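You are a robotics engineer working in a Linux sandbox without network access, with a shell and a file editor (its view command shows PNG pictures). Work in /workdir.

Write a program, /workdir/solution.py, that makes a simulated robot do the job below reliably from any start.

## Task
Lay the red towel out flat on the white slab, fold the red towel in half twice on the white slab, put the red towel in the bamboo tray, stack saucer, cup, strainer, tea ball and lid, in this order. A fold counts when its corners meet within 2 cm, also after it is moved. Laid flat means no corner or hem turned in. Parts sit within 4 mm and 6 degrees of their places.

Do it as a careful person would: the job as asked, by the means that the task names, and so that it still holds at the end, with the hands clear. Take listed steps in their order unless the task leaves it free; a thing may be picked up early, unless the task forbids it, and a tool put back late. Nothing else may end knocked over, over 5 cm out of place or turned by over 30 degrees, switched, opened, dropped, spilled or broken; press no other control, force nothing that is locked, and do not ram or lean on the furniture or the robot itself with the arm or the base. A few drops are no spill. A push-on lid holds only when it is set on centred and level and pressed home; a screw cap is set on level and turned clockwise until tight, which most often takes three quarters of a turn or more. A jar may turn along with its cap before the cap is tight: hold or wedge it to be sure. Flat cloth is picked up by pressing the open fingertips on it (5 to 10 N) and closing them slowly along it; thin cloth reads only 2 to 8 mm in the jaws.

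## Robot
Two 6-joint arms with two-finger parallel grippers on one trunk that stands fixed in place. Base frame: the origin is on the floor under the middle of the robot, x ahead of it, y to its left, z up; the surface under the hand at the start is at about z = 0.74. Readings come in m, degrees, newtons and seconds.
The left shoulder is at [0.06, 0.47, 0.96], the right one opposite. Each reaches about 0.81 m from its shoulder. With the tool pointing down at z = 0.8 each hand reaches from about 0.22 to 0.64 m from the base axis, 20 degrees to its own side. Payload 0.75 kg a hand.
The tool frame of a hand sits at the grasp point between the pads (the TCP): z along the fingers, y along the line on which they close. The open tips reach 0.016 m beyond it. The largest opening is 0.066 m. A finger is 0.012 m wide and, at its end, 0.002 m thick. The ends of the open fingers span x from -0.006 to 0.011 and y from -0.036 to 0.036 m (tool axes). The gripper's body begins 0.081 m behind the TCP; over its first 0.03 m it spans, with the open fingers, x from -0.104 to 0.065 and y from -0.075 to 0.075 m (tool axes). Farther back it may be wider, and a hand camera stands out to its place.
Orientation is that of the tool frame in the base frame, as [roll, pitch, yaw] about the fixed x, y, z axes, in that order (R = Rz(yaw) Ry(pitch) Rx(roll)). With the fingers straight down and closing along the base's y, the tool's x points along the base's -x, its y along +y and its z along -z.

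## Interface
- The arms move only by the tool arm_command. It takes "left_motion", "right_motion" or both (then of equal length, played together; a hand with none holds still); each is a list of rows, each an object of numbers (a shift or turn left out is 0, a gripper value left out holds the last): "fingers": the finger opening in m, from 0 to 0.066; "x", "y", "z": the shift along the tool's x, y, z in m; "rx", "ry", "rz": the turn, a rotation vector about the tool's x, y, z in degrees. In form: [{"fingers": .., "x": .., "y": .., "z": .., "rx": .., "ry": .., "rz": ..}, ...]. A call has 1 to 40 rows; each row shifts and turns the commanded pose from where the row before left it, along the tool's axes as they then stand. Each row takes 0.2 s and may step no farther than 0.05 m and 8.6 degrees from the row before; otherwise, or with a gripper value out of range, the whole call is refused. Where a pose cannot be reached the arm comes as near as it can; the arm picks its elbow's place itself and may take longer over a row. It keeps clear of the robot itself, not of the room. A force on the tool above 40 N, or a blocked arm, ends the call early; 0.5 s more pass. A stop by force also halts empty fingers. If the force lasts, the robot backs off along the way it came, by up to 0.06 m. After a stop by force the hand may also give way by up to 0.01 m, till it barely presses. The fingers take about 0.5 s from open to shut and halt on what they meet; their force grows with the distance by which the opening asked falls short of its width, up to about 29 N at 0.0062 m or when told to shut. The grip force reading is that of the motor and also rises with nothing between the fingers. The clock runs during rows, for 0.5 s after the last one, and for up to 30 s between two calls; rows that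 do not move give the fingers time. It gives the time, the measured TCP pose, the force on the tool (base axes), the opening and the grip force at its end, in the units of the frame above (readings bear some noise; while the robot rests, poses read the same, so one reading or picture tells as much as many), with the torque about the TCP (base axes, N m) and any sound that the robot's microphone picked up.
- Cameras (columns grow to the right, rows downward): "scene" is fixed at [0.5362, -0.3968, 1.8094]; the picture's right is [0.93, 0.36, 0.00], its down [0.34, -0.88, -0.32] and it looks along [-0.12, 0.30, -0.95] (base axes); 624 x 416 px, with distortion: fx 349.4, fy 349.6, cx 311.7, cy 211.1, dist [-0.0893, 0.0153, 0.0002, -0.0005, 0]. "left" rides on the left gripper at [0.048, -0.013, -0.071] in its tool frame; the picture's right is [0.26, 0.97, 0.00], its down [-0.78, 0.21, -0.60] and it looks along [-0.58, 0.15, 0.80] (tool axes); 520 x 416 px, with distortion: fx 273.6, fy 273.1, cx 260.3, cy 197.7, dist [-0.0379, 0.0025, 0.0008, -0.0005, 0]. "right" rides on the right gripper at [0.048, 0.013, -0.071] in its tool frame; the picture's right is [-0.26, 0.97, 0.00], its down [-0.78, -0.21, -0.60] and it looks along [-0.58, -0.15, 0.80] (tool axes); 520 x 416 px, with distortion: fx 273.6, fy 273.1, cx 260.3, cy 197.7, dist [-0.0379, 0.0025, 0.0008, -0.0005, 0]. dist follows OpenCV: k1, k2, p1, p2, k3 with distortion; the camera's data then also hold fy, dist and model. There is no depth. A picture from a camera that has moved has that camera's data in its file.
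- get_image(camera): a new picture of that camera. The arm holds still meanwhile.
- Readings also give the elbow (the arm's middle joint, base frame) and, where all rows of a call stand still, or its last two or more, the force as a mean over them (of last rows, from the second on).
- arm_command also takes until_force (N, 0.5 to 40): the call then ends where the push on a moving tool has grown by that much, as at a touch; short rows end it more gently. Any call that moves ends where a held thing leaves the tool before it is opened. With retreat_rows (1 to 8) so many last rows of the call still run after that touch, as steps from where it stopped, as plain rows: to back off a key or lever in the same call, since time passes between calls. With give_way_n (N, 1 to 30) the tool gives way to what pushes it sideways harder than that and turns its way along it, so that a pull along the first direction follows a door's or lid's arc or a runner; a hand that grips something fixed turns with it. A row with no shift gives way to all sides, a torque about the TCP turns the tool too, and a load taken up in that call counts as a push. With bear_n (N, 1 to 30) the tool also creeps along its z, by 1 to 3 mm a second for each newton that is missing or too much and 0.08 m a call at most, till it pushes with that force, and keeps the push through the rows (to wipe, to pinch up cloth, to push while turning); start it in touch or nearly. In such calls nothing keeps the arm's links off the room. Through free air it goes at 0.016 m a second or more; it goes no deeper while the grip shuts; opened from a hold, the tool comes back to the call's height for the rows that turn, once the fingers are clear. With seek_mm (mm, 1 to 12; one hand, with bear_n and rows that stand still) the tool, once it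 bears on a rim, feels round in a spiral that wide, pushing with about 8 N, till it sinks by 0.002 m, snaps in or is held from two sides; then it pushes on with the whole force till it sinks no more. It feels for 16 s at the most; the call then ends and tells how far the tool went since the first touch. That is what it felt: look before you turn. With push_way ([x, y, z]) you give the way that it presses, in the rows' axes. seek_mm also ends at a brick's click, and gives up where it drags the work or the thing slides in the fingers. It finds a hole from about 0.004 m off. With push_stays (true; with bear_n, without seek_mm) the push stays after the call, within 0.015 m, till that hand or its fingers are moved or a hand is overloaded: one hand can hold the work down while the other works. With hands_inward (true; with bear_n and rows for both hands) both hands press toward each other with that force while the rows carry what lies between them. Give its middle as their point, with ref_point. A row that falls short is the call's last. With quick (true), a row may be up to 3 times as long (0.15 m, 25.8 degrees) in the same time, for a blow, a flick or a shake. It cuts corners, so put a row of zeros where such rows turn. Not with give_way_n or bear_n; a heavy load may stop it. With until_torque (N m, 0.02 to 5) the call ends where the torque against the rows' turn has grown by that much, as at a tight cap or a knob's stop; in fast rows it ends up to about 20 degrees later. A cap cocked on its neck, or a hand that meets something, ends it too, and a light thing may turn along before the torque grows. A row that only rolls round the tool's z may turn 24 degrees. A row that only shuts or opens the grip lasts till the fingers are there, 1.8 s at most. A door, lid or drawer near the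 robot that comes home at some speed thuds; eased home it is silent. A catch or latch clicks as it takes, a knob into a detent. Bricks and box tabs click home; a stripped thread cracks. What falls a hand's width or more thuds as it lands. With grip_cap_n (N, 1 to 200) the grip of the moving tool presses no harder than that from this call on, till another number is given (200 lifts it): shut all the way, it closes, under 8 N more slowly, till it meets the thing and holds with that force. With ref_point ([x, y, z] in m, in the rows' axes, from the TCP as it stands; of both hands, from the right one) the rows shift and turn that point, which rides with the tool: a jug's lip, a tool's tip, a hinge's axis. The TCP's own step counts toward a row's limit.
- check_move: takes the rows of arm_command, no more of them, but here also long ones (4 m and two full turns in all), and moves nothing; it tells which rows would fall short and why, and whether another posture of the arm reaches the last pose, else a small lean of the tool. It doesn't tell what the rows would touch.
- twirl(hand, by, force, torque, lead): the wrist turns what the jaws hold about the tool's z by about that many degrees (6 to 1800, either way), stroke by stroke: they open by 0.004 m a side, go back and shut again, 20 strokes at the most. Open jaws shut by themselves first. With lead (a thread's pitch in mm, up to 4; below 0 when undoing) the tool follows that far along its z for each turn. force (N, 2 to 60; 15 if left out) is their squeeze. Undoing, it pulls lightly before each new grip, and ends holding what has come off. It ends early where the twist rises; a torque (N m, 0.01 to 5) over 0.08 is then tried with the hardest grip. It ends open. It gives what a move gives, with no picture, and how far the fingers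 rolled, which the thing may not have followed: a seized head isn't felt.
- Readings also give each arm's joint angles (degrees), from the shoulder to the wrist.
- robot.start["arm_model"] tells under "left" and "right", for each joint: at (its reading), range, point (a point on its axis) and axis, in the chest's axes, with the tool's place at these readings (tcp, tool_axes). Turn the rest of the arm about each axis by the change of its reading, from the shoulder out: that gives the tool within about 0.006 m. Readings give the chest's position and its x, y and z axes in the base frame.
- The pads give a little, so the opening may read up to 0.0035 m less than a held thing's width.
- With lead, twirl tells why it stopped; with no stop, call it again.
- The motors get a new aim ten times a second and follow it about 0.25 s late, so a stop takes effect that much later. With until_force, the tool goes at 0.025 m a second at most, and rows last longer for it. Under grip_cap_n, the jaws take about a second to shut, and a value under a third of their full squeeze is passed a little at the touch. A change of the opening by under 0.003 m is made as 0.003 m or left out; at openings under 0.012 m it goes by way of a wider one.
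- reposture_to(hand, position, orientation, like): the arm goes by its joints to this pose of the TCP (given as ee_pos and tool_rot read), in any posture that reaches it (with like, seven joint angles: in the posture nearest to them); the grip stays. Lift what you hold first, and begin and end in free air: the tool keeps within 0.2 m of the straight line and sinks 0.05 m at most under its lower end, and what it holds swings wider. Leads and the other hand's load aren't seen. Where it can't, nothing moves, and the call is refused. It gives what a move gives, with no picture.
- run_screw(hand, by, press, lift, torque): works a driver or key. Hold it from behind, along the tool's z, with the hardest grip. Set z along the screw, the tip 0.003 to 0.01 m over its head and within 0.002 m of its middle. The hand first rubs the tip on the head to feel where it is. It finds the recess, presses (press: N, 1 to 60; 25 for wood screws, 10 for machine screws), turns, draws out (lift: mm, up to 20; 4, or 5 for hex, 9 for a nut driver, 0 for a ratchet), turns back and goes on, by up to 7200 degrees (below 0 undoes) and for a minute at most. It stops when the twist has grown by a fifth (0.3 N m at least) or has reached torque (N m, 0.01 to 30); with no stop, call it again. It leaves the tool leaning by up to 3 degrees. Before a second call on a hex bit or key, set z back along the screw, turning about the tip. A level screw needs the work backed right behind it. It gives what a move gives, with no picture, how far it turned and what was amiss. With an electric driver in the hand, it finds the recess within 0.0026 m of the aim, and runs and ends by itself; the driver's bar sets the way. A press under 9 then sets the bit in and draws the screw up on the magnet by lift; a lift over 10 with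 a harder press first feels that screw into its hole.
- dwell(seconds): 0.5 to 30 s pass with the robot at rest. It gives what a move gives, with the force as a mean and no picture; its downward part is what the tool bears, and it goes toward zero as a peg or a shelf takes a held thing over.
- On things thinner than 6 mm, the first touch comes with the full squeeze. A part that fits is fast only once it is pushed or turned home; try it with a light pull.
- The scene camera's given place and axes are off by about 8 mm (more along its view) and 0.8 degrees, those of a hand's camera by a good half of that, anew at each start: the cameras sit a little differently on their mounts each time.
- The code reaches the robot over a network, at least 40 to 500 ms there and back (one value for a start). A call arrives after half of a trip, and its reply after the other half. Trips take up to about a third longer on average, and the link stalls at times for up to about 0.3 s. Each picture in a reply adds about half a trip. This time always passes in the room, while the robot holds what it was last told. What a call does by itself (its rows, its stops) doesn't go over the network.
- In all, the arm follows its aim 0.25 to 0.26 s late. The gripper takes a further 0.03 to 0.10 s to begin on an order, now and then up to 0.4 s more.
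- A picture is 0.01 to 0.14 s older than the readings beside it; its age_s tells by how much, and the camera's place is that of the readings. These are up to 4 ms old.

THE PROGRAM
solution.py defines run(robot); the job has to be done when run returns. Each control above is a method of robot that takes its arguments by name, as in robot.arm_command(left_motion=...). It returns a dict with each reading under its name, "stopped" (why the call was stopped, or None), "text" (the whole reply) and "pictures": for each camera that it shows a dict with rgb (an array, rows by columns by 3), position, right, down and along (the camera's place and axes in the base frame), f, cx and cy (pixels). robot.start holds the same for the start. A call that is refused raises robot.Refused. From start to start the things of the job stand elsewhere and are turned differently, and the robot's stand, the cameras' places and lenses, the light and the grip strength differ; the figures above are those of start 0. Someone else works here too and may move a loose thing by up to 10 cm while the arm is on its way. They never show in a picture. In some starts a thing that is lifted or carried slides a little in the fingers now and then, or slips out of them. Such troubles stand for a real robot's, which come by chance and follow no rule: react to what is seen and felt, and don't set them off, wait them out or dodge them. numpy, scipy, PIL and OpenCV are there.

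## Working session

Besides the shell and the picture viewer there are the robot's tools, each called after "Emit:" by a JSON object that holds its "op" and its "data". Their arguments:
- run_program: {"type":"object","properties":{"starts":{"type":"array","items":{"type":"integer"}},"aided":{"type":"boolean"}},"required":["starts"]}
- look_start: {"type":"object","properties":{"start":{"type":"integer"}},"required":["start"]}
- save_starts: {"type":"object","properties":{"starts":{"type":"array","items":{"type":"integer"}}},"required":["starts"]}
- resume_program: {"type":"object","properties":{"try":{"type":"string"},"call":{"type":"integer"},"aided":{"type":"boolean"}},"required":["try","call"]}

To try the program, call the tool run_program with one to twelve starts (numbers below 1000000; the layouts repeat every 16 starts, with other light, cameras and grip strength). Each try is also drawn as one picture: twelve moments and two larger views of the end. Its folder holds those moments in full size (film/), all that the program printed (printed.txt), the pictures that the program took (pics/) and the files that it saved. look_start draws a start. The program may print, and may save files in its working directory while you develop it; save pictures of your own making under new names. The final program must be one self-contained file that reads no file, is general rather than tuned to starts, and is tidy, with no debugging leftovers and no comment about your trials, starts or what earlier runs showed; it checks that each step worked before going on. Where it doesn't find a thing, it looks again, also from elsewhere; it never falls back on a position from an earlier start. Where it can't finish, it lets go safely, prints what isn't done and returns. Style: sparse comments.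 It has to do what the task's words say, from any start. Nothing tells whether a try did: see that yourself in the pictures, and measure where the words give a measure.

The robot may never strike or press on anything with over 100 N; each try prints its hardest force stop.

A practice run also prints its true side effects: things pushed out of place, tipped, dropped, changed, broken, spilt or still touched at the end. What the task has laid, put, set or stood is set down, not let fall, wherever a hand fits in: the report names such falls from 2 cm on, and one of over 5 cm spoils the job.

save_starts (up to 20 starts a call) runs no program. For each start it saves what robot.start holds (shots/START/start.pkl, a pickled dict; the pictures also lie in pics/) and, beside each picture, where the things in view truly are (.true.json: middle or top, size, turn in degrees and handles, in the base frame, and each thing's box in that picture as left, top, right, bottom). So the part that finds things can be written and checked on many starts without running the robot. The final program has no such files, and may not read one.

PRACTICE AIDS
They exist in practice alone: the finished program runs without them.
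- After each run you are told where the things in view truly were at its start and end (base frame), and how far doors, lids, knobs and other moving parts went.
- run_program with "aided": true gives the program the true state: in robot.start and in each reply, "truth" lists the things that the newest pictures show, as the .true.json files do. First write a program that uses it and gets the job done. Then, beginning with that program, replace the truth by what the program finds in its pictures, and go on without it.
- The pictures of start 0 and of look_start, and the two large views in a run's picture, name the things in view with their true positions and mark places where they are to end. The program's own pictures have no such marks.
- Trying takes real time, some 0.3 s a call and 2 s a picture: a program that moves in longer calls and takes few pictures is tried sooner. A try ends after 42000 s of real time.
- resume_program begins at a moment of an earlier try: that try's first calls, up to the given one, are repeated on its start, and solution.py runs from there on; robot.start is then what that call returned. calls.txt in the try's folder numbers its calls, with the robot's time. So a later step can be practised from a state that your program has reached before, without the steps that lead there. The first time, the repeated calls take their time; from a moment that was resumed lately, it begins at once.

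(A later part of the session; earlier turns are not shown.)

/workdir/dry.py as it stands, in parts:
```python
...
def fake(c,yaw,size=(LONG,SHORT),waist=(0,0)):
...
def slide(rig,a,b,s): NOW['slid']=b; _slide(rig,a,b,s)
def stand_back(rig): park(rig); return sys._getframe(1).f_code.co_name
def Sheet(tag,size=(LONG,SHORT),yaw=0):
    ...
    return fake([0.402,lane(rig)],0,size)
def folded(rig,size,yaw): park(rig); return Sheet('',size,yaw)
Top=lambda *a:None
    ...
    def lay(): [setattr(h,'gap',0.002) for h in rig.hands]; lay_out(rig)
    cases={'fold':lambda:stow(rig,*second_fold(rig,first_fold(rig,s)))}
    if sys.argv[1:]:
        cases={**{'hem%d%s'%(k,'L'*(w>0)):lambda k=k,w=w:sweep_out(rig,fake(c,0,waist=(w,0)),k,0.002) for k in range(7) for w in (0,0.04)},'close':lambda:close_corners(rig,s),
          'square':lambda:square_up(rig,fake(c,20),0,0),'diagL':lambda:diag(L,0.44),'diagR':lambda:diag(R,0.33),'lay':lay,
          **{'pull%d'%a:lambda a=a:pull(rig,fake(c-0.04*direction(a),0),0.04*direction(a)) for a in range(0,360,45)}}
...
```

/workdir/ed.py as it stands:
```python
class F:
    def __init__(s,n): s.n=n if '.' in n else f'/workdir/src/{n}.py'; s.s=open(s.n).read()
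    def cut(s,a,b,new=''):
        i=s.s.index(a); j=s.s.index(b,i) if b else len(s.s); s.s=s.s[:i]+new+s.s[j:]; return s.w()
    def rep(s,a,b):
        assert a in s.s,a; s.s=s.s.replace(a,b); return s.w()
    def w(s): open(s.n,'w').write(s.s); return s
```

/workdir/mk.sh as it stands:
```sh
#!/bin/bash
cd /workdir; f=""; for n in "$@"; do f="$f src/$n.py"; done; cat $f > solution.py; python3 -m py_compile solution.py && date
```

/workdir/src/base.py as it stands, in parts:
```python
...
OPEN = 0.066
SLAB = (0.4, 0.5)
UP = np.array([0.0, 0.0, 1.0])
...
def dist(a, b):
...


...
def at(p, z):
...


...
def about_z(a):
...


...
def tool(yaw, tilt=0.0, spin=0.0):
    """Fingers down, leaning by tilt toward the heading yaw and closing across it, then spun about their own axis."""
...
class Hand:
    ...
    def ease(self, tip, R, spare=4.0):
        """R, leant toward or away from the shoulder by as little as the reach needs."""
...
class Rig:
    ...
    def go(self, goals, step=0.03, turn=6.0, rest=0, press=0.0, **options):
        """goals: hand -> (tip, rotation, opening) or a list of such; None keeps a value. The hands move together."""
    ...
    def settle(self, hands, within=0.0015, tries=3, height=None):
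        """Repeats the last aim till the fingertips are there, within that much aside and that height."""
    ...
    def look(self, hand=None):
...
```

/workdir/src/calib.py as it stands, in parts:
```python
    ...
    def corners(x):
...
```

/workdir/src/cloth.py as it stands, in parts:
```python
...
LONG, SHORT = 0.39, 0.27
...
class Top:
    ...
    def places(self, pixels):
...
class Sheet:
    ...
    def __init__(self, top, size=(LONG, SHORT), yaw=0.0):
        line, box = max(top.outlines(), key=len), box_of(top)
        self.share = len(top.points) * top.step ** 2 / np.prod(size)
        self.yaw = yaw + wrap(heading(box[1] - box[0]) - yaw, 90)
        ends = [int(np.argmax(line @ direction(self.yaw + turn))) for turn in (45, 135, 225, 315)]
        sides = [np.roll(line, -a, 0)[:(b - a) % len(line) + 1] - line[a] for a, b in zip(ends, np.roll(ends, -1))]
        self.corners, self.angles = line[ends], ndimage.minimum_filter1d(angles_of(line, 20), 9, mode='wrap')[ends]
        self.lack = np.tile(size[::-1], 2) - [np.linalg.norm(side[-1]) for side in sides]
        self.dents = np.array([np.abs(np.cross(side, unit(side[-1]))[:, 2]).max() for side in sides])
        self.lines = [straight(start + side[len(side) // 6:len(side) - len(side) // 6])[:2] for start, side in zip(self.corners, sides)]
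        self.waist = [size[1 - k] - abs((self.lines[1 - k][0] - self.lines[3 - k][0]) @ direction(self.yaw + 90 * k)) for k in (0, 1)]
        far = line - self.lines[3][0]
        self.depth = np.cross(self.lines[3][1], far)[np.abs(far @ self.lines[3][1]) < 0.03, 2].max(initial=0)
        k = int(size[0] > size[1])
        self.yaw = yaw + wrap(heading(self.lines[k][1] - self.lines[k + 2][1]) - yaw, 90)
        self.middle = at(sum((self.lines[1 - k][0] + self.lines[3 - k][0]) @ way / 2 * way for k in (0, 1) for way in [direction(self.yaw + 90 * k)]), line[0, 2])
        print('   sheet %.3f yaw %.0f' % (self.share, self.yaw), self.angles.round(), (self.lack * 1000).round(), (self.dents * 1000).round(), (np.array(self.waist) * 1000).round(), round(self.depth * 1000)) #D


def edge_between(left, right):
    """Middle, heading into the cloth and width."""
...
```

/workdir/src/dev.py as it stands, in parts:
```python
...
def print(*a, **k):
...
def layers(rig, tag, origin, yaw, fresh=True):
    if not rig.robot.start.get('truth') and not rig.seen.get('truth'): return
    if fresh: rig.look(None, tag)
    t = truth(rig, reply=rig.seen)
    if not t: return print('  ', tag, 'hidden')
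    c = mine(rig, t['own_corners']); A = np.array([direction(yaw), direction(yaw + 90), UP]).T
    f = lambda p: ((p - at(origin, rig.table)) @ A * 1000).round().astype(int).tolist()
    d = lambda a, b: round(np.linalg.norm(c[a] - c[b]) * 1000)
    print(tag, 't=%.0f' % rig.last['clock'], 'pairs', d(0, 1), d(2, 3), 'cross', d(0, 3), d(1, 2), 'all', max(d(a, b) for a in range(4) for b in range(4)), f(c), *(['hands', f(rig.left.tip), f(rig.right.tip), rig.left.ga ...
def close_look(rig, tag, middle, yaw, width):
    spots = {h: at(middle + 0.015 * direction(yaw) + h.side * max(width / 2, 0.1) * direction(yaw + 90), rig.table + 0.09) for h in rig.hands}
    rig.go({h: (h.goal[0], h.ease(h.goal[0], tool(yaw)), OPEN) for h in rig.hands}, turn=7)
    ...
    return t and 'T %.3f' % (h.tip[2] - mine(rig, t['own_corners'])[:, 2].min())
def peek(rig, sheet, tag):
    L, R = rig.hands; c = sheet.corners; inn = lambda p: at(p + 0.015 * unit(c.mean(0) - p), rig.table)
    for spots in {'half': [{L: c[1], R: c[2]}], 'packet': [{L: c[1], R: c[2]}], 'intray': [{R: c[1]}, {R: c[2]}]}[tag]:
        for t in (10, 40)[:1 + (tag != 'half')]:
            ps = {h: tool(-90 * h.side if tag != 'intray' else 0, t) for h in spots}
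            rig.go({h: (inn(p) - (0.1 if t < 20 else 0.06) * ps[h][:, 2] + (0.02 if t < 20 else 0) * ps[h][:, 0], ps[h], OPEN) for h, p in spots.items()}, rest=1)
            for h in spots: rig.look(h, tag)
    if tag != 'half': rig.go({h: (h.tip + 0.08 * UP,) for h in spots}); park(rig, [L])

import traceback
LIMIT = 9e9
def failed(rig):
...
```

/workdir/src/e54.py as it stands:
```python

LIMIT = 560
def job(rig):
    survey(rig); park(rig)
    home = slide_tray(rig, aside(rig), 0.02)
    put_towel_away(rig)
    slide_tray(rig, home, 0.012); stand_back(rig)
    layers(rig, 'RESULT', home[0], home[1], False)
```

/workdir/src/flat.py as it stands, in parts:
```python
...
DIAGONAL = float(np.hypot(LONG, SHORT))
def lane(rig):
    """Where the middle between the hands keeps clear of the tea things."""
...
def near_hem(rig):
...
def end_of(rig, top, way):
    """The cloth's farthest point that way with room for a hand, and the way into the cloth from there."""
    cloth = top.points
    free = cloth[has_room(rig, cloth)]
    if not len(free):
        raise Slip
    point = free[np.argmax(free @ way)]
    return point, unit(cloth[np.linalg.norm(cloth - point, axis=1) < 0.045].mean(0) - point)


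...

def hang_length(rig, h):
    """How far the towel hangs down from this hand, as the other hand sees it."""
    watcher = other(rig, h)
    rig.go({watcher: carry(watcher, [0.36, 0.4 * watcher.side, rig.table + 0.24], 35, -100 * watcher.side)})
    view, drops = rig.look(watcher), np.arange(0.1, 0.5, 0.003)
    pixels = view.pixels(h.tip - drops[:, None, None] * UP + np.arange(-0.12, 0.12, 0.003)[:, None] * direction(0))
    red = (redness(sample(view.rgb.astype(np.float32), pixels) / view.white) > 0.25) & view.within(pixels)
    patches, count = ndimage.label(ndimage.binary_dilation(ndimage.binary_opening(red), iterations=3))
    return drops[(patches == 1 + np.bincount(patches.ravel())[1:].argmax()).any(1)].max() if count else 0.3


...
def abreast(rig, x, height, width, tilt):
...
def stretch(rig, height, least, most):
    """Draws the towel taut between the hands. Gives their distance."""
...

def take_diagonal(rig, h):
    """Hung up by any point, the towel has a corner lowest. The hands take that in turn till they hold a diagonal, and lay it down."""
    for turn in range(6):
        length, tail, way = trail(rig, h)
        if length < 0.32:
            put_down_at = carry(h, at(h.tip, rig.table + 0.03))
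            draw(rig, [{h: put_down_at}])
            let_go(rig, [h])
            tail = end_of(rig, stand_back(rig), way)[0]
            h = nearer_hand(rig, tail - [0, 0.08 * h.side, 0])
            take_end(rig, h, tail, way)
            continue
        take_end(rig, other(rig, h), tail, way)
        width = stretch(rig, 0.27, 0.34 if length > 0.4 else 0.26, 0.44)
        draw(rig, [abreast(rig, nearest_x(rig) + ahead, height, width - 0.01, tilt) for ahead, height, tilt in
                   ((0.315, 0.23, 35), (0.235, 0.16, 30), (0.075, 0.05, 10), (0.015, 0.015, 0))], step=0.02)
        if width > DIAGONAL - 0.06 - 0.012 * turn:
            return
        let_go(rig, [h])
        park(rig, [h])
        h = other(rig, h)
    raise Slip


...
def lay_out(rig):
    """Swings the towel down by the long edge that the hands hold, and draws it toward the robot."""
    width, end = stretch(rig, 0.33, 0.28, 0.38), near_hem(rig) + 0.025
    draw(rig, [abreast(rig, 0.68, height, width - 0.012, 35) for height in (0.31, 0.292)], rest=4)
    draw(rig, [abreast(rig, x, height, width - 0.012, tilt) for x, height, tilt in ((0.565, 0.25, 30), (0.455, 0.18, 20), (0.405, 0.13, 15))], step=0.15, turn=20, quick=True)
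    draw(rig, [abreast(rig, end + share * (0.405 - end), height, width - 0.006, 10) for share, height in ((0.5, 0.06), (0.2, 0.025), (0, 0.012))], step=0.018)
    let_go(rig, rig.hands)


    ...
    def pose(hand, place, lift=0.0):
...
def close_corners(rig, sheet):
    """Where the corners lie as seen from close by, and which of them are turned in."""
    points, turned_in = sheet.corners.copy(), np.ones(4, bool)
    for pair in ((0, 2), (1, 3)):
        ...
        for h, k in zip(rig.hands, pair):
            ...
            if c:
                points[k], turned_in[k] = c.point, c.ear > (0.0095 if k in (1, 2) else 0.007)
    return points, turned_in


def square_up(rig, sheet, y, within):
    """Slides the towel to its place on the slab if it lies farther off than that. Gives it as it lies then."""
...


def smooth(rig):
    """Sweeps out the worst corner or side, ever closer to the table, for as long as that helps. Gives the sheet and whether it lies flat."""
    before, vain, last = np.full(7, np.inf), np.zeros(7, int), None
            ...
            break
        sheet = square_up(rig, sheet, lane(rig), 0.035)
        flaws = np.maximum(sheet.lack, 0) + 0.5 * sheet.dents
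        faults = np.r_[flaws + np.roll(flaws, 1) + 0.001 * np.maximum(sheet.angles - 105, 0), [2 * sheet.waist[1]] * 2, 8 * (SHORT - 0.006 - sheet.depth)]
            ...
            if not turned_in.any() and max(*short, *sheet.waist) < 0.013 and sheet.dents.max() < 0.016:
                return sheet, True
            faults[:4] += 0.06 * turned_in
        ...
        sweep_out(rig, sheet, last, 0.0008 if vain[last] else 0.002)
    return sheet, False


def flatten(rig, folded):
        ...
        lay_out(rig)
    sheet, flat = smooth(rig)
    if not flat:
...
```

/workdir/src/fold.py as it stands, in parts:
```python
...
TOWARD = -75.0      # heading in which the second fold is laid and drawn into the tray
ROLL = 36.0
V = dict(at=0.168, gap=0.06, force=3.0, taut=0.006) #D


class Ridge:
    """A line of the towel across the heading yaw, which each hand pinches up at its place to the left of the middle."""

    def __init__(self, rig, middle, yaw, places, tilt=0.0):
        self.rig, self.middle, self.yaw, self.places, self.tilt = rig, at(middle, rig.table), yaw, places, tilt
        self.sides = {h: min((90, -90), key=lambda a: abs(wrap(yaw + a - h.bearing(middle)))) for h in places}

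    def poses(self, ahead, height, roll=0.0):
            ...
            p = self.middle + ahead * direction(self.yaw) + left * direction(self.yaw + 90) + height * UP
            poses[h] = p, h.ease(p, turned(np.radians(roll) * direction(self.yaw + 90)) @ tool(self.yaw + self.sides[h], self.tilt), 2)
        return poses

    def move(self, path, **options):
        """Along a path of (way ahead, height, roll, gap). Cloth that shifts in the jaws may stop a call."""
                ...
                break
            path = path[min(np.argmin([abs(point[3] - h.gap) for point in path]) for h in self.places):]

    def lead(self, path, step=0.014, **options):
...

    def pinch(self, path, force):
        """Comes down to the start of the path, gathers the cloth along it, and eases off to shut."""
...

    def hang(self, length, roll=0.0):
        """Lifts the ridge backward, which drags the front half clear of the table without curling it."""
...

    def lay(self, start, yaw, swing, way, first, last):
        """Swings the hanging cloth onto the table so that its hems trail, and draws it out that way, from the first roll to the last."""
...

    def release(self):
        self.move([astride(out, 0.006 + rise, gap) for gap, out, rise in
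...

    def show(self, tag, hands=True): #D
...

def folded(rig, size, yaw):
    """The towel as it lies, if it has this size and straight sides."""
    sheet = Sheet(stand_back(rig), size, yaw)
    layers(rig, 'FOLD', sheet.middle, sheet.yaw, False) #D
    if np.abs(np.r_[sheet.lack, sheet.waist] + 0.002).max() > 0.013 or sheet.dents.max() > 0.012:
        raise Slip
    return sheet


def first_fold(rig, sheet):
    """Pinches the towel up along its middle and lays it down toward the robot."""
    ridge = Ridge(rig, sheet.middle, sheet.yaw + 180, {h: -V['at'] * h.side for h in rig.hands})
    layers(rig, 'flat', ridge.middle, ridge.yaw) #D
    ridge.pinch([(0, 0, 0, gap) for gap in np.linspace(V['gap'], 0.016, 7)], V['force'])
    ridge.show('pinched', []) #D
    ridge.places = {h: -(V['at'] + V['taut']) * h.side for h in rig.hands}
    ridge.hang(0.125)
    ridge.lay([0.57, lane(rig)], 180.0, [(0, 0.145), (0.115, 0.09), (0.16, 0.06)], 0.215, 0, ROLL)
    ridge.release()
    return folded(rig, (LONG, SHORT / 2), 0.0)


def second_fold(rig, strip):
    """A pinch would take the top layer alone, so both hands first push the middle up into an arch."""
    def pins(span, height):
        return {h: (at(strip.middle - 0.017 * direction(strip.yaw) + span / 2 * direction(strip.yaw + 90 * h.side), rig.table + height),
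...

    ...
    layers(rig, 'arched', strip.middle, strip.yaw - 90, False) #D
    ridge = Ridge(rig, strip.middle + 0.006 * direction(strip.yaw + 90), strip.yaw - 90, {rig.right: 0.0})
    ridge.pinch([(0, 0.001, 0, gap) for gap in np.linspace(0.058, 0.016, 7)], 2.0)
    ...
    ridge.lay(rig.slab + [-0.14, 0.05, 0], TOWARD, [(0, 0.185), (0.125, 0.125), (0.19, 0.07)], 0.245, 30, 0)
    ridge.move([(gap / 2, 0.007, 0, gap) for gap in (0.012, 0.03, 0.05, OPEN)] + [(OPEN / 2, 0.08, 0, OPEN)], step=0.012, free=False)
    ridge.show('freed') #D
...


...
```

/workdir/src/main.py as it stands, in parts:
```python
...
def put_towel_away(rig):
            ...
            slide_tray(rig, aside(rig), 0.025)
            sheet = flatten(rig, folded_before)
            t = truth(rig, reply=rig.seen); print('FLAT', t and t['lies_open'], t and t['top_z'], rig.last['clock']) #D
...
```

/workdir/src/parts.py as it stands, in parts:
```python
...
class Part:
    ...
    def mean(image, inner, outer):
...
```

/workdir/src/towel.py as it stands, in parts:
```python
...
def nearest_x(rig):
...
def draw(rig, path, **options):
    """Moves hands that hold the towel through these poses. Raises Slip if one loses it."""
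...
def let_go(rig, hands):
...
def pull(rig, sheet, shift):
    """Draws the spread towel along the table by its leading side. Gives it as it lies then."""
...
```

```bash
cd /workdir && cp src/flat.py old/flat_v6.py && python3 - <<'E'
from ed import F
f=F('fold')
f.cut("    def lay(self","    def release",'''    def lay(self, end, yaw, height, first, last):
        """Swings the hanging cloth onto the table so that its hems trail, and draws it out to end, from the first roll to the last."""
        self.middle, self.yaw = at(end, self.rig.table), yaw
        self.lead([(-0.15, height + rise, first) for rise in (0.01, 0)], rest=3)
        self.show('hang', []) #D
        self.lead([(ahead, height - drop, first) for ahead, drop in ((-0.21, -0.003), (-0.245, -0.003), (-0.125, 0.07), (-0.06, 0.113))], 0.15, turn=20, quick=True)
        self.show('touch', []) #D
        self.lead(np.linspace([-0.06, height - 0.113, first], [0, 0.006, last], 4)[1:])

''')
f.cut("def folded","def second_fold",'''def folded(rig, size, yaw):
    """The towel as it lies, if it has this size all along its sides."""
    sheet = Sheet(stand_back(rig), size, yaw)
    good = np.abs(sheet.excess - 0.005).max() < 0.0075
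    print('CHECK', good, (sheet.excess * 1000).round().astype(int).tolist()); t = layers(rig, 'FOLD', sheet.middle, sheet.yaw, False) #D
    if t: good = t < 26; sides(rig, sheet) #D
    if not good:
        raise Slip
    return sheet


def first_fold(rig, corners):
    """Pinches the towel up at the middles of its short edges and lays it down toward the robot."""
    middle, yaw, width = edge_between(corners[:2].mean(0), corners[2:].mean(0))
    ridge = Ridge(rig, middle, yaw + 180, {h: (0.027 - width / 2) * h.side for h in rig.hands})
    layers(rig, 'flat', ridge.middle, ridge.yaw) #D
    ridge.pinch(0.051, 3.0)
    ridge.places = {h: left - 0.006 * h.side for h, left in ridge.places.items()}
    ridge.hang(0.125)
    ridge.lay([0.355, middle[1]], 180.0, 0.153, 0, ROLL)
    ridge.release()
    return folded(rig, (LONG, SHORT / 2), 0.0)


''')
f.cut("    def pinch(self","    def hang",'''    def pinch(self, gap, force):
        """Gathers the cloth that lies in this gap, and eases off to shut."""
        hands = list(self.places)
        self.move([(0, height, 0, gap) for height in (0.07, 0.015)])
        self.rig.settle(hands, 0.002, height=0.005)
        self.move([(0, 0, 0, gap)], step=0.005, free=False)
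        for h in hands: print('   down', h.name, ((h.tip - h.goal[0]) * 1000).round(1), 'tilt %.0f' % np.degrees(np.arccos(-h.pose[1][2, 2]))) #D
        self.move([(0, 0, 0, w) for w in (gap, *np.linspace(gap, 0.016, 7))], press=force)
        for h in hands: self.rig.look(h, 'half shut') #D
        self.move([(0, 0, 0, 0)] * 2, free=False)
        self.show('pinched', []) #D
        if not all(map(holds, hands)):
            raise Slip

''')
f.cut("    ridge = Ridge(rig, strip.middle +","    ridge.move([(gap / 2",'''    ridge = Ridge(rig, strip.middle, strip.yaw - 90, {rig.right: 0.0})
    ridge.pinch(0.064, 2.0)
    ridge.hang(0.155, 30)
    ridge.lay(rig.slab + [-0.077, -0.187, 0], TOWARD, 0.187, 30, 0)
''')
f.rep("V = dict(at=0.168, gap=0.06, force=3.0, taut=0.006) #D\n","")
f.rep("places, tilt=0.0):","places):").rep("self.rig, self.middle, self.yaw, self.places, self.tilt = rig, at(middle, rig.table), yaw, places, tilt","self.rig, self.middle, self.yaw, self.places = rig, at(middle, rig.table), yaw, places").rep("tool(self.yaw + self.sides[h], self.tilt)","tool(self.yaw + self.sides[h])")
c=F('cloth')
c.rep("        print('   sheet","""        along, across = (line @ about_z(np.radians(self.yaw))).T[:2]
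        self.excess = np.array([[np.ptp(a[np.abs(b - spot) < 0.008]) - length for spot in np.linspace(b.max() - 0.022, b.min() + 0.022, 4)]
                                for a, b, length in ((along, across, size[1]), (across, along, size[0]))])
        print('   sheet""")
g=F('flat')
g.cut("        draw(rig, [abreast(rig, nearest_x(rig) + ahead","        if width > DIAGONAL","        swing_down(rig, nearest_x(rig) + 0.015, 0.265, width - 0.01)\n")
g.rep("def take_diagonal",'''def swing_down(rig, x, height, width):
    """Swings the towel that hangs from this height onto the table so that it trails, and draws it toward the robot up to x."""
    draw(rig, [abreast(rig, x + 0.24, height + rise, width, 35) for rise in (0.015, 0)], rest=4)
    draw(rig, [abreast(rig, x + ahead, height - drop, width, tilt) for ahead, drop, tilt in
               ((0.31, -0.003, 35), (0.375, -0.006, 35), (0.26, 0.055, 30), (0.165, 0.145, 20), (0.115, 0.2, 15))], step=0.15, turn=20, quick=True)
    draw(rig, [abreast(rig, x + ahead, low, width + 0.004, 10) for ahead, low in ((0.05, 0.04), (0, 0.013))], step=0.018)


def take_diagonal''')
g.cut("    width, end = stretch(rig, 0.33","    let_go(rig, rig.hands)","    swing_down(rig, near_hem(rig) + 0.025, 0.297, stretch(rig, 0.33, 0.28, 0.38) - 0.011)\n")
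g.rep('''    """Swings the towel down by the long edge that the hands hold, and draws it toward the robot."""\n''','')
g.rep("(0.0095 if k","(0.011 if k")
g.rep("Gives the sheet and whether it lies flat.","Gives the flat towel's corners.")
g.rep("""        sheet = square_up(rig, sheet, lane(rig), 0.035)
""","""        sheet = onto_slab(rig, sheet) if sheet.share > 0.955 else square_up(rig, sheet)
""")
g.rep("return sheet, True","return points").rep("    return sheet, False\n","    raise Slip\n")
g.cut("def square_up","def smooth",'''def square_up(rig, sheet):
    """Slides the towel to where both hands can work on it. Gives it as it lies then."""
    middle, yaw, _ = edge_between(*sheet.corners[[0, 3]])
    goal = at([near_hem(rig) + SHORT, lane(rig)], middle[2])
    if abs(yaw) > 11:
        slide(rig, (middle, yaw), (goal, 0.0), {h: (-0.11, 0.13 * h.side) for h in rig.hands})
        return Sheet(stand_back(rig))
    return pull(rig, sheet, goal - middle) if dist(middle, goal) > 0.035 else sheet


def onto_slab(rig, sheet):
    if abs(sheet.yaw) > 11 or abs(sheet.middle[0] - near_hem(rig) - SHORT / 2) > 0.035:
        sheet = square_up(rig, sheet)
    for _ in range(2):
        spots = (sheet.corners - rig.slab) @ about_z(rig.slab_yaw)
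        room = at(np.array(SLAB) / 2 - 0.004, 1)
        shift = np.maximum(-room - spots.min(0), 0) + np.minimum(room - spots.max(0), 0)
        shift[1] = min(shift[1], rig.border - 0.015 - sheet.corners[:, 1].max())
        if np.linalg.norm(shift) > 0.007:
            sheet = pull(rig, sheet, shift)
    return sheet


''')
g.cut("    sheet, flat = smooth(rig)","","    return smooth(rig)\n")
F('main').rep("sheet = flatten","corners = flatten").rep("first_fold(rig, sheet)","first_fold(rig, corners)")
d=F('dev')
d.rep("rig.right.gap] if fresh else []))\n","rig.right.gap] if fresh else []))\n    return max(v for v in (d(0, 1), d(2, 3), d(0, 3), d(1, 2), 1) if v < 300)\n")
d.cut("def peek(","\nimport traceback",'''def sides(rig, sheet):
    if dist(*sheet.corners[[0, 3]]) < 0.3: return
    ps = {h: (sheet.corners[k], tool(-90 * h.side + 20 * h.side, 35)) for h, k in zip(rig.hands, (0, 3))}
    rig.go({h: (p - 0.06 * R[:, 2] + 0.02 * UP, h.ease(p, R), OPEN) for h, (p, R) in ps.items() if h is rig.right})
    rig.look(rig.right, 'side')
''')
F('dry.py').rep("first_fold(rig,s)","first_fold(rig,s.corners)").rep("fake(c,20),0,0)","fake(c,20))")
E
sed -i 's/^LIMIT = 560/LIMIT = 330/' src/e54.py; ./mk.sh base cam calib cloth dev towel flat tray fold main e54; python3 dry.py 1
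```

```text
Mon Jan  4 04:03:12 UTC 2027
== 0.448 -0.02 0.24
  diagL take_diagonal/swing_down draw(rig, [abreast(rig, x + ahead, low, widt apart 268 joint 4.1 stand 8 low 75 tilt 14
  diagR take_diagonal/swing_down draw(rig, [abreast(rig, x + ahead, low, widt apart 268 joint 4.1 stand 8 low 75 tilt 14
== 0.448 0.03 0.145
  diagL take_diagonal/swing_down draw(rig, [abreast(rig, x + ahead, low, widt apart 265 joint 4.6 stand 8 low 75 tilt 14
  diagR take_diagonal/swing_down draw(rig, [abreast(rig, x + ahead, low, widt apart 265 joint 4.6 stand 8 low 75 tilt 14
== 0.448 0.08 0.2
  diagL take_diagonal/swing_down draw(rig, [abreast(rig, x + ahead, low, widt apart 270 joint 4.2 stand 8 low 75 tilt 14
  diagR take_diagonal/swing_down draw(rig, [abreast(rig, x + ahead, low, widt apart 270 joint 4.2 stand 8 low 75 tilt 14
== 0.498 -0.07 0.23
== 0.498 0.08 0.24
```

```bash
cd /workdir && python3 - <<'E'
from ed import F
F('flat').rep("width + 0.004, 10) for ahead, low in ((0.05, 0.04), (0, 0.013))]","width + 0.004, tilt) for ahead, low, tilt in ((0.05, 0.04, 10), (0, 0.013, 3))]")
E
./mk.sh base cam calib cloth dev towel flat tray fold main e54; python3 dry.py 1
```

```text
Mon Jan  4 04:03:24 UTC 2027
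== 0.448 -0.02 0.24
== 0.448 0.03 0.145
== 0.448 0.08 0.2
== 0.498 -0.07 0.23
== 0.498 0.08 0.24
```

Emit:
{"op": "run_program", "data": {"starts": [0,1,2,3,4,5,6,7,8,9,10,11], "aided": true}}

```text
start 0: the program ran to its end; ended at 480 s after 268 calls; force stops 0; side effects: towel tray was pushed out of place; picture: runs/136_start0/film.png
truly, at the start (base frame, m): red towel middle [0.526, 0.111, 0.76], its own corners [[0.582, 0.207, 0.742], [0.473, 0.121, 0.741], [0.503, -0.007, 0.741], [0.597, 0.148, 0.744]], 25% lying open; white slab top [0.448, -0.02, 0.74], turned -90.0 degrees; towel tray top [0.464, -0.36, 0.746], turned -104.0 degrees; green saucer middle [0.318, 0.258, 0.757], turned -25.0 degrees; green tea cup middle [0.421, 0.372, 0.783], turned -90.0 degrees; tea strainer middle [0.634, 0.316, 0.761], turned 72.0 degrees; pressed tea ball middle [0.535, 0.277, 0.762], turned -91.0 degrees; green cup lid middle [0.309, 0.372, 0.766], turned 86.0 degrees; tea board middle [0.423, 0.325, 0.747], turned -90.0 degrees
truly, at the end (base frame, m): red towel middle [0.404, -0.035, 0.743], its own corners [[0.465, 0.162, 0.742], [0.413, -0.193, 0.743], [0.458, -0.222, 0.742], [0.482, 0.15, 0.743]], 49% lying open; white slab top [0.448, -0.02, 0.74], turned -90.0 degrees; towel tray top [0.452, -0.512, 0.746], turned -164.0 degrees; green saucer middle [0.318, 0.258, 0.757], turned -25.0 degrees; green tea cup middle [0.421, 0.372, 0.783], turned -90.0 degrees; tea strainer middle [0.634, 0.316, 0.761], turned 72.0 degrees; pressed tea ball middle [0.535, 0.277, 0.762], turned -91.0 degrees; green cup lid middle [0.309, 0.372, 0.766], turned 86.0 degrees; bamboo tray middle [0.452, -0.512, 0.751], turned -164.0 degrees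; tea board middle [0.423, 0.325, 0.747], turned -90.0 degrees
TROUBLE the towel did not come out neatly folded

start 1: the program ran to its end; ended at 490 s after 276 calls; force stops 0; side effects: towel tray was pushed out of place; picture: runs/136_start1/film.png
truly, at the start (base frame, m): red towel middle [0.51, 0.071, 0.762], its own corners [[0.546, 0.179, 0.742], [0.462, 0.063, 0.741], [0.536, -0.044, 0.741], [0.604, 0.169, 0.741]], 24% lying open; white slab top [0.448, -0.02, 0.74], turned -90.0 degrees; towel tray top [0.408, -0.339, 0.746], turned -89.0 degrees; green saucer middle [0.306, 0.364, 0.757], turned -4.0 degrees; green tea cup middle [0.402, 0.37, 0.783], turned -92.0 degrees; tea strainer middle [0.427, 0.254, 0.771], turned -108.0 degrees; pressed tea ball middle [0.512, 0.271, 0.762], turned -94.0 degrees; green cup lid middle [0.548, 0.386, 0.766], turned 112.0 degrees; tea board middle [0.402, 0.323, 0.747], turned -92.0 degrees; bamboo tray middle [0.408, -0.339, 0.751], turned -89.0 degrees
truly, at the end (base frame, m): red towel middle [0.35, -0.137, 0.745], its own corners [[0.399, -0.036, 0.741], [0.39, -0.041, 0.741], [0.379, -0.032, 0.742], [0.384, -0.027, 0.741]], 26% lying open; white slab top [0.448, -0.02, 0.74], turned -90.0 degrees; towel tray top [0.446, -0.521, 0.746], turned -163.0 degrees; green saucer middle [0.306, 0.364, 0.757], turned -4.0 degrees; green tea cup middle [0.402, 0.37, 0.783], turned -92.0 degrees; tea strainer middle [0.427, 0.254, 0.771], turned -108.0 degrees; pressed tea ball middle [0.512, 0.271, 0.762], turned -94.0 degrees; green cup lid middle [0.548, 0.386, 0.766], turned 112.0 degrees; bamboo tray middle [0.446, -0.521, 0.751], turned -163.0 degrees; tea board middle [0.402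, 0.323, 0.747], turned -92.0 degrees
TROUBLE the towel did not come out neatly folded

start 2: the program ran to its end; ended at 358 s after 207 calls; force stops 0; side effects: towel tray was pushed out of place; picture: runs/136_start2/film.png
truly, at the start (base frame, m): red towel middle [0.595, 0.174, 0.762], its own corners [[0.614, 0.284, 0.742], [0.545, 0.157, 0.741], [0.584, 0.044, 0.741], [0.68, 0.236, 0.741]], 23% lying open; white slab top [0.448, 0.03, 0.74], turned -90.0 degrees; towel tray top [0.466, -0.365, 0.746], turned -78.0 degrees; green saucer middle [0.314, 0.348, 0.757], turned -168.0 degrees; green tea cup middle [0.676, 0.348, 0.773], turned 108.0 degrees; tea strainer middle [0.435, 0.305, 0.771], turned 163.0 degrees; pressed tea ball middle [0.535, 0.327, 0.762], turned -91.0 degrees; green cup lid middle [0.483, 0.446, 0.766], turned 3.0 degrees; tea board middle [0.423, 0.375, 0.747], turned -90.0 degrees; bamboo tray middle [0.466, -0.365, 0.751], turned -78.0 degrees
truly, at the end (base frame, m): red towel middle [0.316, -0.073, 0.756], its own corners [[0.366, 0.009, 0.741], [0.313, 0.035, 0.751], [0.322, 0.035, 0.748], [0.391, -0.005, 0.747]], 18% lying open; white slab top [0.448, 0.03, 0.74], turned -90.0 degrees; towel tray top [0.459, -0.511, 0.746], turned -163.0 degrees; green saucer middle [0.314, 0.348, 0.757], turned -168.0 degrees; green tea cup middle [0.676, 0.348, 0.773], turned 108.0 degrees; tea strainer middle [0.435, 0.305, 0.771], turned 163.0 degrees; pressed tea ball middle [0.535, 0.327, 0.762], turned -91.0 degrees; green cup lid middle [0.483, 0.446, 0.766], turned 3.0 degrees; bamboo tray middle [0.459, -0.511, 0.751], turned -163.0 degrees; tea board middle [0.423, 0.375, 0.747], turned -90.0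 degrees
TROUBLE the towel did not come out neatly folded

start 3: the program ran to its end; ended at 338 s after 182 calls; force stops 0; side effects: towel tray was pushed out of place; picture: runs/136_start3/film.png
truly, at the start (base frame, m): red towel middle [0.507, 0.099, 0.762], its own corners [[0.529, 0.206, 0.741], [0.463, 0.086, 0.741], [0.537, -0.018, 0.741], [0.594, 0.161, 0.741]], 22% lying open; white slab top [0.448, -0.02, 0.74], turned -90.0 degrees; towel tray top [0.44, -0.411, 0.746], turned -95.0 degrees; green saucer middle [0.344, 0.3, 0.757], turned -163.0 degrees; green tea cup middle [0.472, 0.354, 0.783], turned -87.0 degrees; tea strainer middle [0.499, 0.272, 0.771], turned 15.0 degrees; pressed tea ball middle [0.59, 0.265, 0.762], turned -89.0 degrees; green cup lid middle [0.71, 0.282, 0.756], turned -15.0 degrees; tea board middle [0.476, 0.307, 0.747], turned -87.0 degrees
truly, at the end (base frame, m): red towel middle [0.408, -0.039, 0.741], its own corners [[0.52, 0.174, 0.741], [0.55, -0.2, 0.741], [0.296, -0.253, 0.741], [0.25, 0.134, 0.753]], 98% lying open; white slab top [0.448, -0.02, 0.74], turned -90.0 degrees; towel tray top [0.456, -0.515, 0.746], turned -163.0 degrees; green saucer middle [0.344, 0.3, 0.757], turned -163.0 degrees; green tea cup middle [0.472, 0.354, 0.783], turned -87.0 degrees; tea strainer middle [0.499, 0.272, 0.771], turned 15.0 degrees; pressed tea ball middle [0.59, 0.265, 0.762], turned -89.0 degrees; green cup lid middle [0.71, 0.282, 0.756], turned -15.0 degrees; bamboo tray middle [0.456, -0.515, 0.751], turned -163.0 degrees; tea board middle [0.476, 0.307, 0.747], turned -87.0 degrees
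TROUBLE the towel did not come out neatly folded

start 4: the program ran to its end; ended at 349 s after 187 calls; force stops 0; side effects: towel tray was pushed out of place; picture: runs/136_start4/film.png
truly, at the start (base frame, m): red towel middle [0.569, 0.129, 0.764], its own corners [[0.626, 0.22, 0.741], [0.52, 0.125, 0.741], [0.514, 0.022, 0.741], [0.688, 0.154, 0.741]], 22% lying open; white slab top [0.448, 0.03, 0.74], turned -90.0 degrees; towel tray top [0.437, -0.258, 0.746], turned -76.0 degrees; green saucer middle [0.302, 0.361, 0.757], turned 94.0 degrees; green tea cup middle [0.408, 0.405, 0.783], turned -88.0 degrees; tea strainer middle [0.439, 0.311, 0.771], turned -88.0 degrees; pressed tea ball middle [0.526, 0.315, 0.762], turned -89.0 degrees; green cup lid middle [0.678, 0.369, 0.756], turned -109.0 degrees; tea board middle [0.412, 0.358, 0.747], turned -88.0 degrees; bamboo tray middle [0.437, -0.258, 0.751], turned -76.0 degrees
truly, at the end (base frame, m): red towel middle [0.429, 0.043, 0.744], its own corners [[0.337, 0.133, 0.772], [0.504, 0.187, 0.751], [0.541, -0.079, 0.741], [0.343, -0.096, 0.743]], 70% lying open; white slab top [0.448, 0.03, 0.74], turned -90.0 degrees; towel tray top [0.456, -0.516, 0.746], turned -163.0 degrees; green saucer middle [0.302, 0.361, 0.757], turned 94.0 degrees; green tea cup middle [0.408, 0.405, 0.783], turned -88.0 degrees; tea strainer middle [0.439, 0.311, 0.771], turned -88.0 degrees; pressed tea ball middle [0.526, 0.315, 0.762], turned -89.0 degrees; green cup lid middle [0.678, 0.369, 0.756], turned -109.0 degrees; bamboo tray middle [0.456, -0.516, 0.751], turned -163.0 degrees; tea board middle [0.412, 0.358, 0.747], turned -88.0 degrees
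TROUBLE the towel did not come out neatly folded

start 5: the program ran to its end; ended at 579 s after 247 calls; force stops 0; side effects: towel tray was pushed out of place; picture: runs/136_start5/film.png
truly, at the start (base frame, m): red towel middle [0.585, 0.047, 0.761], its own corners [[0.565, 0.155, 0.741], [0.541, 0.019, 0.742], [0.63, -0.052, 0.741], [0.652, 0.103, 0.741]], 20% lying open; white slab top [0.498, -0.02, 0.74], turned -90.0 degrees; towel tray top [0.433, -0.326, 0.746], turned -94.0 degrees; green saucer middle [0.365, 0.244, 0.757], turned 48.0 degrees; green tea cup middle [0.52, 0.365, 0.783], turned -104.0 degrees; tea strainer middle [0.504, 0.241, 0.771], turned 36.0 degrees; pressed tea ball middle [0.596, 0.276, 0.762], turned -91.0 degrees; green cup lid middle [0.645, 0.346, 0.763], turned -104.0 degrees; tea board middle [0.484, 0.323, 0.747], turned -90.0 degrees; bamboo tray middle [0.433, -0.326, 0.751], turned -94.0 degrees
truly, at the end (base frame, m): red towel middle [0.462, -0.053, 0.743], its own corners [[0.583, 0.151, 0.741], [0.581, -0.238, 0.741], [0.367, -0.264, 0.748], [0.316, 0.121, 0.754]], 90% lying open; white slab top [0.498, -0.02, 0.74], turned -90.0 degrees; towel tray top [0.504, -0.513, 0.746], turned -163.0 degrees; green saucer middle [0.365, 0.244, 0.757], turned 48.0 degrees; green tea cup middle [0.52, 0.365, 0.783], turned -104.0 degrees; tea strainer middle [0.504, 0.241, 0.771], turned 36.0 degrees; pressed tea ball middle [0.596, 0.276, 0.762], turned -91.0 degrees; green cup lid middle [0.645, 0.346, 0.763], turned -104.0 degrees; bamboo tray middle [0.504, -0.513, 0.751], turned -163.0 degrees; tea board middle [0.484, 0.323, 0.747], turned -90.0 degrees
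TROUBLE the towel did not come out neatly folded

start 6: the program ran to its end; ended at 378 s after 175 calls; force stops 0; side effects: towel tray was pushed out of place; picture: runs/136_start6/film.png
truly, at the start (base frame, m): red towel middle [0.565, 0.076, 0.762], its own corners [[0.61, 0.183, 0.741], [0.508, 0.082, 0.742], [0.561, -0.024, 0.741], [0.677, 0.101, 0.749]], 19% lying open; white slab top [0.498, -0.02, 0.74], turned -90.0 degrees; towel tray top [0.459, -0.415, 0.746], turned -82.0 degrees; green saucer middle [0.325, 0.243, 0.757], turned 113.0 degrees; green tea cup middle [0.451, 0.369, 0.783], turned -90.0 degrees; tea strainer middle [0.469, 0.25, 0.771], turned -160.0 degrees; pressed tea ball middle [0.565, 0.274, 0.762], turned -92.0 degrees; green cup lid middle [0.586, 0.392, 0.766], turned -164.0 degrees; tea board middle [0.453, 0.322, 0.747], turned -90.0 degrees
truly, at the end (base frame, m): red towel middle [0.41, -0.053, 0.742], its own corners [[0.475, 0.146, 0.745], [0.476, -0.245, 0.741], [0.472, -0.251, 0.741], [0.456, 0.127, 0.741]], 50% lying open; white slab top [0.498, -0.02, 0.74], turned -90.0 degrees; towel tray top [0.506, -0.511, 0.746], turned -163.0 degrees; green saucer middle [0.325, 0.243, 0.757], turned 113.0 degrees; green tea cup middle [0.451, 0.369, 0.783], turned -90.0 degrees; tea strainer middle [0.469, 0.25, 0.771], turned -160.0 degrees; pressed tea ball middle [0.565, 0.274, 0.762], turned -92.0 degrees; green cup lid middle [0.586, 0.392, 0.766], turned -164.0 degrees; bamboo tray middle [0.506, -0.511, 0.751], turned -163.0 degrees; tea board middle [0.453, 0.322, 0.747], turned -90.0 degrees
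TROUBLE the towel did not come out neatly folded

start 7: the program ran to its end; ended at 353 s after 189 calls; force stops 0; side effects: towel tray was pushed out of place; picture: runs/136_start7/film.png
truly, at the start (base frame, m): red towel middle [0.567, 0.102, 0.761], its own corners [[0.609, 0.216, 0.742], [0.519, 0.11, 0.741], [0.555, -0.01, 0.741], [0.668, 0.121, 0.741]], 25% lying open; white slab top [0.448, 0.03, 0.74], turned -90.0 degrees; towel tray top [0.386, -0.348, 0.746], turned -88.0 degrees; green saucer middle [0.681, 0.282, 0.747], turned -93.0 degrees; green tea cup middle [0.311, 0.442, 0.783], turned 166.0 degrees; tea strainer middle [0.433, 0.316, 0.771], turned 85.0 degrees; pressed tea ball middle [0.51, 0.318, 0.762], turned -92.0 degrees; green cup lid middle [0.565, 0.407, 0.762], turned -7.0 degrees; tea board middle [0.399, 0.367, 0.747], turned -91.0 degrees; bamboo tray middle [0.386, -0.348, 0.751], turned -88.0 degrees
truly, at the end (base frame, m): red towel middle [0.41, 0.014, 0.742], its own corners [[0.299, 0.221, 0.754], [0.26, -0.158, 0.749], [0.527, -0.186, 0.743], [0.549, 0.178, 0.741]], 96% lying open; white slab top [0.448, 0.03, 0.74], turned -90.0 degrees; towel tray top [0.456, -0.519, 0.746], turned -162.0 degrees; green saucer middle [0.681, 0.282, 0.747], turned -93.0 degrees; green tea cup middle [0.311, 0.442, 0.783], turned 166.0 degrees; tea strainer middle [0.433, 0.316, 0.771], turned 85.0 degrees; pressed tea ball middle [0.51, 0.318, 0.762], turned -92.0 degrees; green cup lid middle [0.565, 0.407, 0.762], turned -7.0 degrees; bamboo tray middle [0.456, -0.519, 0.751], turned -162.0 degrees; tea board middle [0.399, 0.367, 0.747], turned -91.0 degrees
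TROUBLE the towel did not come out neatly folded

start 8: the program ran to its end; ended at 565 s after 292 calls; force stops 0; side effects: towel tray was pushed out of place; picture: runs/136_start8/film.png
truly, at the start (base frame, m): red towel middle [0.578, 0.054, 0.761], its own corners [[0.61, 0.162, 0.741], [0.527, 0.043, 0.741], [0.551, -0.066, 0.741], [0.642, 0.112, 0.741]], 19% lying open; white slab top [0.498, -0.07, 0.74], turned -90.0 degrees; towel tray top [0.457, -0.425, 0.746], turned -86.0 degrees; green saucer middle [0.426, 0.22, 0.757], turned -86.0 degrees; green tea cup middle [0.51, 0.302, 0.783], turned -86.0 degrees; tea strainer middle [0.544, 0.209, 0.771], turned -86.0 degrees; pressed tea ball middle [0.631, 0.216, 0.762], turned -87.0 degrees; green cup lid middle [0.612, 0.305, 0.766], turned -86.0 degrees; tea board middle [0.515, 0.255, 0.747], turned -86.0 degrees
truly, at the end (base frame, m): red towel middle [0.416, -0.199, 0.744], its own corners [[0.48, -0.096, 0.741], [0.482, -0.123, 0.744], [0.47, -0.114, 0.742], [0.461, -0.106, 0.741]], 28% lying open; white slab top [0.498, -0.07, 0.74], turned -90.0 degrees; towel tray top [0.51, -0.543, 0.746], turned -163.0 degrees; green saucer middle [0.426, 0.22, 0.757], turned -86.0 degrees; green tea cup middle [0.51, 0.302, 0.783], turned -86.0 degrees; tea strainer middle [0.544, 0.209, 0.771], turned -86.0 degrees; pressed tea ball middle [0.631, 0.216, 0.762], turned -87.0 degrees; green cup lid middle [0.612, 0.305, 0.766], turned -86.0 degrees; bamboo tray middle [0.51, -0.543, 0.751], turned -163.0 degrees
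TROUBLE the towel did not come out neatly folded

start 9: the program ran to its end; ended at 434 s after 237 calls; force stops 0; side effects: towel tray was pushed out of place; picture: runs/136_start9/film.png
truly, at the start (base frame, m): red towel middle [0.563, 0.052, 0.76], its own corners [[0.603, 0.163, 0.741], [0.512, 0.047, 0.741], [0.54, -0.07, 0.741], [0.663, 0.089, 0.741]], 22% lying open; white slab top [0.448, -0.02, 0.74], turned -90.0 degrees; towel tray top [0.435, -0.298, 0.746], turned -84.0 degrees; green saucer middle [0.303, 0.278, 0.757], turned -137.0 degrees; green tea cup middle [0.668, 0.216, 0.773], turned -141.0 degrees; tea strainer middle [0.464, 0.261, 0.771], turned 169.0 degrees; pressed tea ball middle [0.53, 0.27, 0.762], turned -87.0 degrees; green cup lid middle [0.551, 0.357, 0.766], turned -88.0 degrees; bamboo tray middle [0.435, -0.298, 0.751], turned -84.0 degrees
truly, at the end (base frame, m): red towel middle [0.417, -0.042, 0.742], its own corners [[0.518, 0.171, 0.741], [0.565, -0.2, 0.741], [0.315, -0.259, 0.752], [0.252, 0.124, 0.749]], 98% lying open; white slab top [0.448, -0.02, 0.74], turned -90.0 degrees; towel tray top [0.456, -0.517, 0.746], turned -164.0 degrees; green saucer middle [0.303, 0.278, 0.757], turned -137.0 degrees; green tea cup middle [0.668, 0.216, 0.773], turned -141.0 degrees; tea strainer middle [0.464, 0.261, 0.771], turned 169.0 degrees; pressed tea ball middle [0.53, 0.27, 0.762], turned -87.0 degrees; green cup lid middle [0.551, 0.357, 0.766], turned -88.0 degrees; bamboo tray middle [0.456, -0.517, 0.751], turned -164.0 degrees; tea board middle [0.415, 0.309, 0.747], turned -86.0 degrees
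TROUBLE the towel did not come out neatly folded

start 10: the program ran to its end; ended at 465 s after 238 calls; force stops 0; side effects: towel tray was pushed out of place; picture: runs/136_start10/film.png
truly, at the start (base frame, m): red towel middle [0.554, 0.105, 0.76], its own corners [[0.548, 0.225, 0.74], [0.489, 0.09, 0.741], [0.607, 0.009, 0.741], [0.583, 0.228, 0.741]], 27% lying open; white slab top [0.448, -0.02, 0.74], turned -90.0 degrees; towel tray top [0.421, -0.305, 0.746], turned -81.0 degrees; green saucer middle [0.315, 0.262, 0.758], turned -87.0 degrees; green tea cup middle [0.4, 0.342, 0.783], turned -87.0 degrees; tea strainer middle [0.49, 0.325, 0.772], turned -34.0 degrees; pressed tea ball middle [0.52, 0.254, 0.763], turned -97.0 degrees; green cup lid middle [0.747, 0.298, 0.756], turned -51.0 degrees; tea board middle [0.405, 0.295, 0.748], turned -87.0 degrees; bamboo tray middle [0.421, -0.305, 0.751], turned -81.0 degrees
truly, at the end (base frame, m): red towel middle [0.404, -0.07, 0.742], its own corners [[0.277, -0.275, 0.745], [0.263, 0.113, 0.752], [0.526, 0.138, 0.741], [0.499, -0.211, 0.741]], 97% lying open; white slab top [0.448, -0.02, 0.74], turned -90.0 degrees; towel tray top [0.461, -0.51, 0.746], turned -163.0 degrees; green saucer middle [0.28, 0.248, 0.757], turned -104.0 degrees; green tea cup middle [0.385, 0.3, 0.783], turned -103.0 degrees; tea strainer middle [0.467, 0.258, 0.771], turned -50.0 degrees; pressed tea ball middle [0.475, 0.181, 0.762], turned -118.0 degrees; green cup lid middle [0.747, 0.298, 0.756], turned -51.0 degrees; bamboo tray middle [0.461, -0.51, 0.751], turned -163.0 degrees; tea board middle [0.376, 0.254, 0.747], turned -104.0 degrees
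TROUBLE the towel did not come out neatly folded

start 11: the program ran to its end; ended at 379 s after 212 calls; force stops 0; side effects: towel tray was pushed out of place; picture: runs/136_start11/film.png
truly, at the start (base frame, m): red towel middle [0.598, 0.093, 0.761], its own corners [[0.636, 0.204, 0.742], [0.543, 0.086, 0.741], [0.574, -0.04, 0.741], [0.655, 0.157, 0.741]], 24% lying open; white slab top [0.498, 0.03, 0.74], turned -90.0 degrees; towel tray top [0.462, -0.335, 0.746], turned -120.0 degrees; green saucer middle [0.381, 0.341, 0.757], turned -93.0 degrees; green tea cup middle [0.542, 0.432, 0.783], turned -154.0 degrees; tea strainer middle [0.497, 0.316, 0.771], turned -93.0 degrees; pressed tea ball middle [0.584, 0.312, 0.762], turned -94.0 degrees; green cup lid middle [0.676, 0.446, 0.756], turned -137.0 degrees; tea board middle [0.474, 0.365, 0.747], turned -93.0 degrees; bamboo tray middle [0.462, -0.335, 0.751], turned -120.0 degrees
truly, at the end (base frame, m): red towel middle [0.411, 0.007, 0.742], its own corners [[0.456, 0.211, 0.747], [0.476, -0.182, 0.743], [0.474, -0.194, 0.744], [0.458, 0.179, 0.741]], 51% lying open; white slab top [0.498, 0.03, 0.74], turned -90.0 degrees; towel tray top [0.509, -0.505, 0.746], turned -161.0 degrees; green saucer middle [0.381, 0.341, 0.757], turned -93.0 degrees; green tea cup middle [0.542, 0.432, 0.783], turned -154.0 degrees; tea strainer middle [0.497, 0.316, 0.771], turned -93.0 degrees; pressed tea ball middle [0.584, 0.312, 0.762], turned -94.0 degrees; green cup lid middle [0.676, 0.446, 0.756], turned -137.0 degrees; bamboo tray middle [0.509, -0.505, 0.751], turned -161.0 degrees; tea board middle [0.474, 0.365, 0.747], turned -93.0 degrees
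TROUBLE the towel did not come out neatly folded
```

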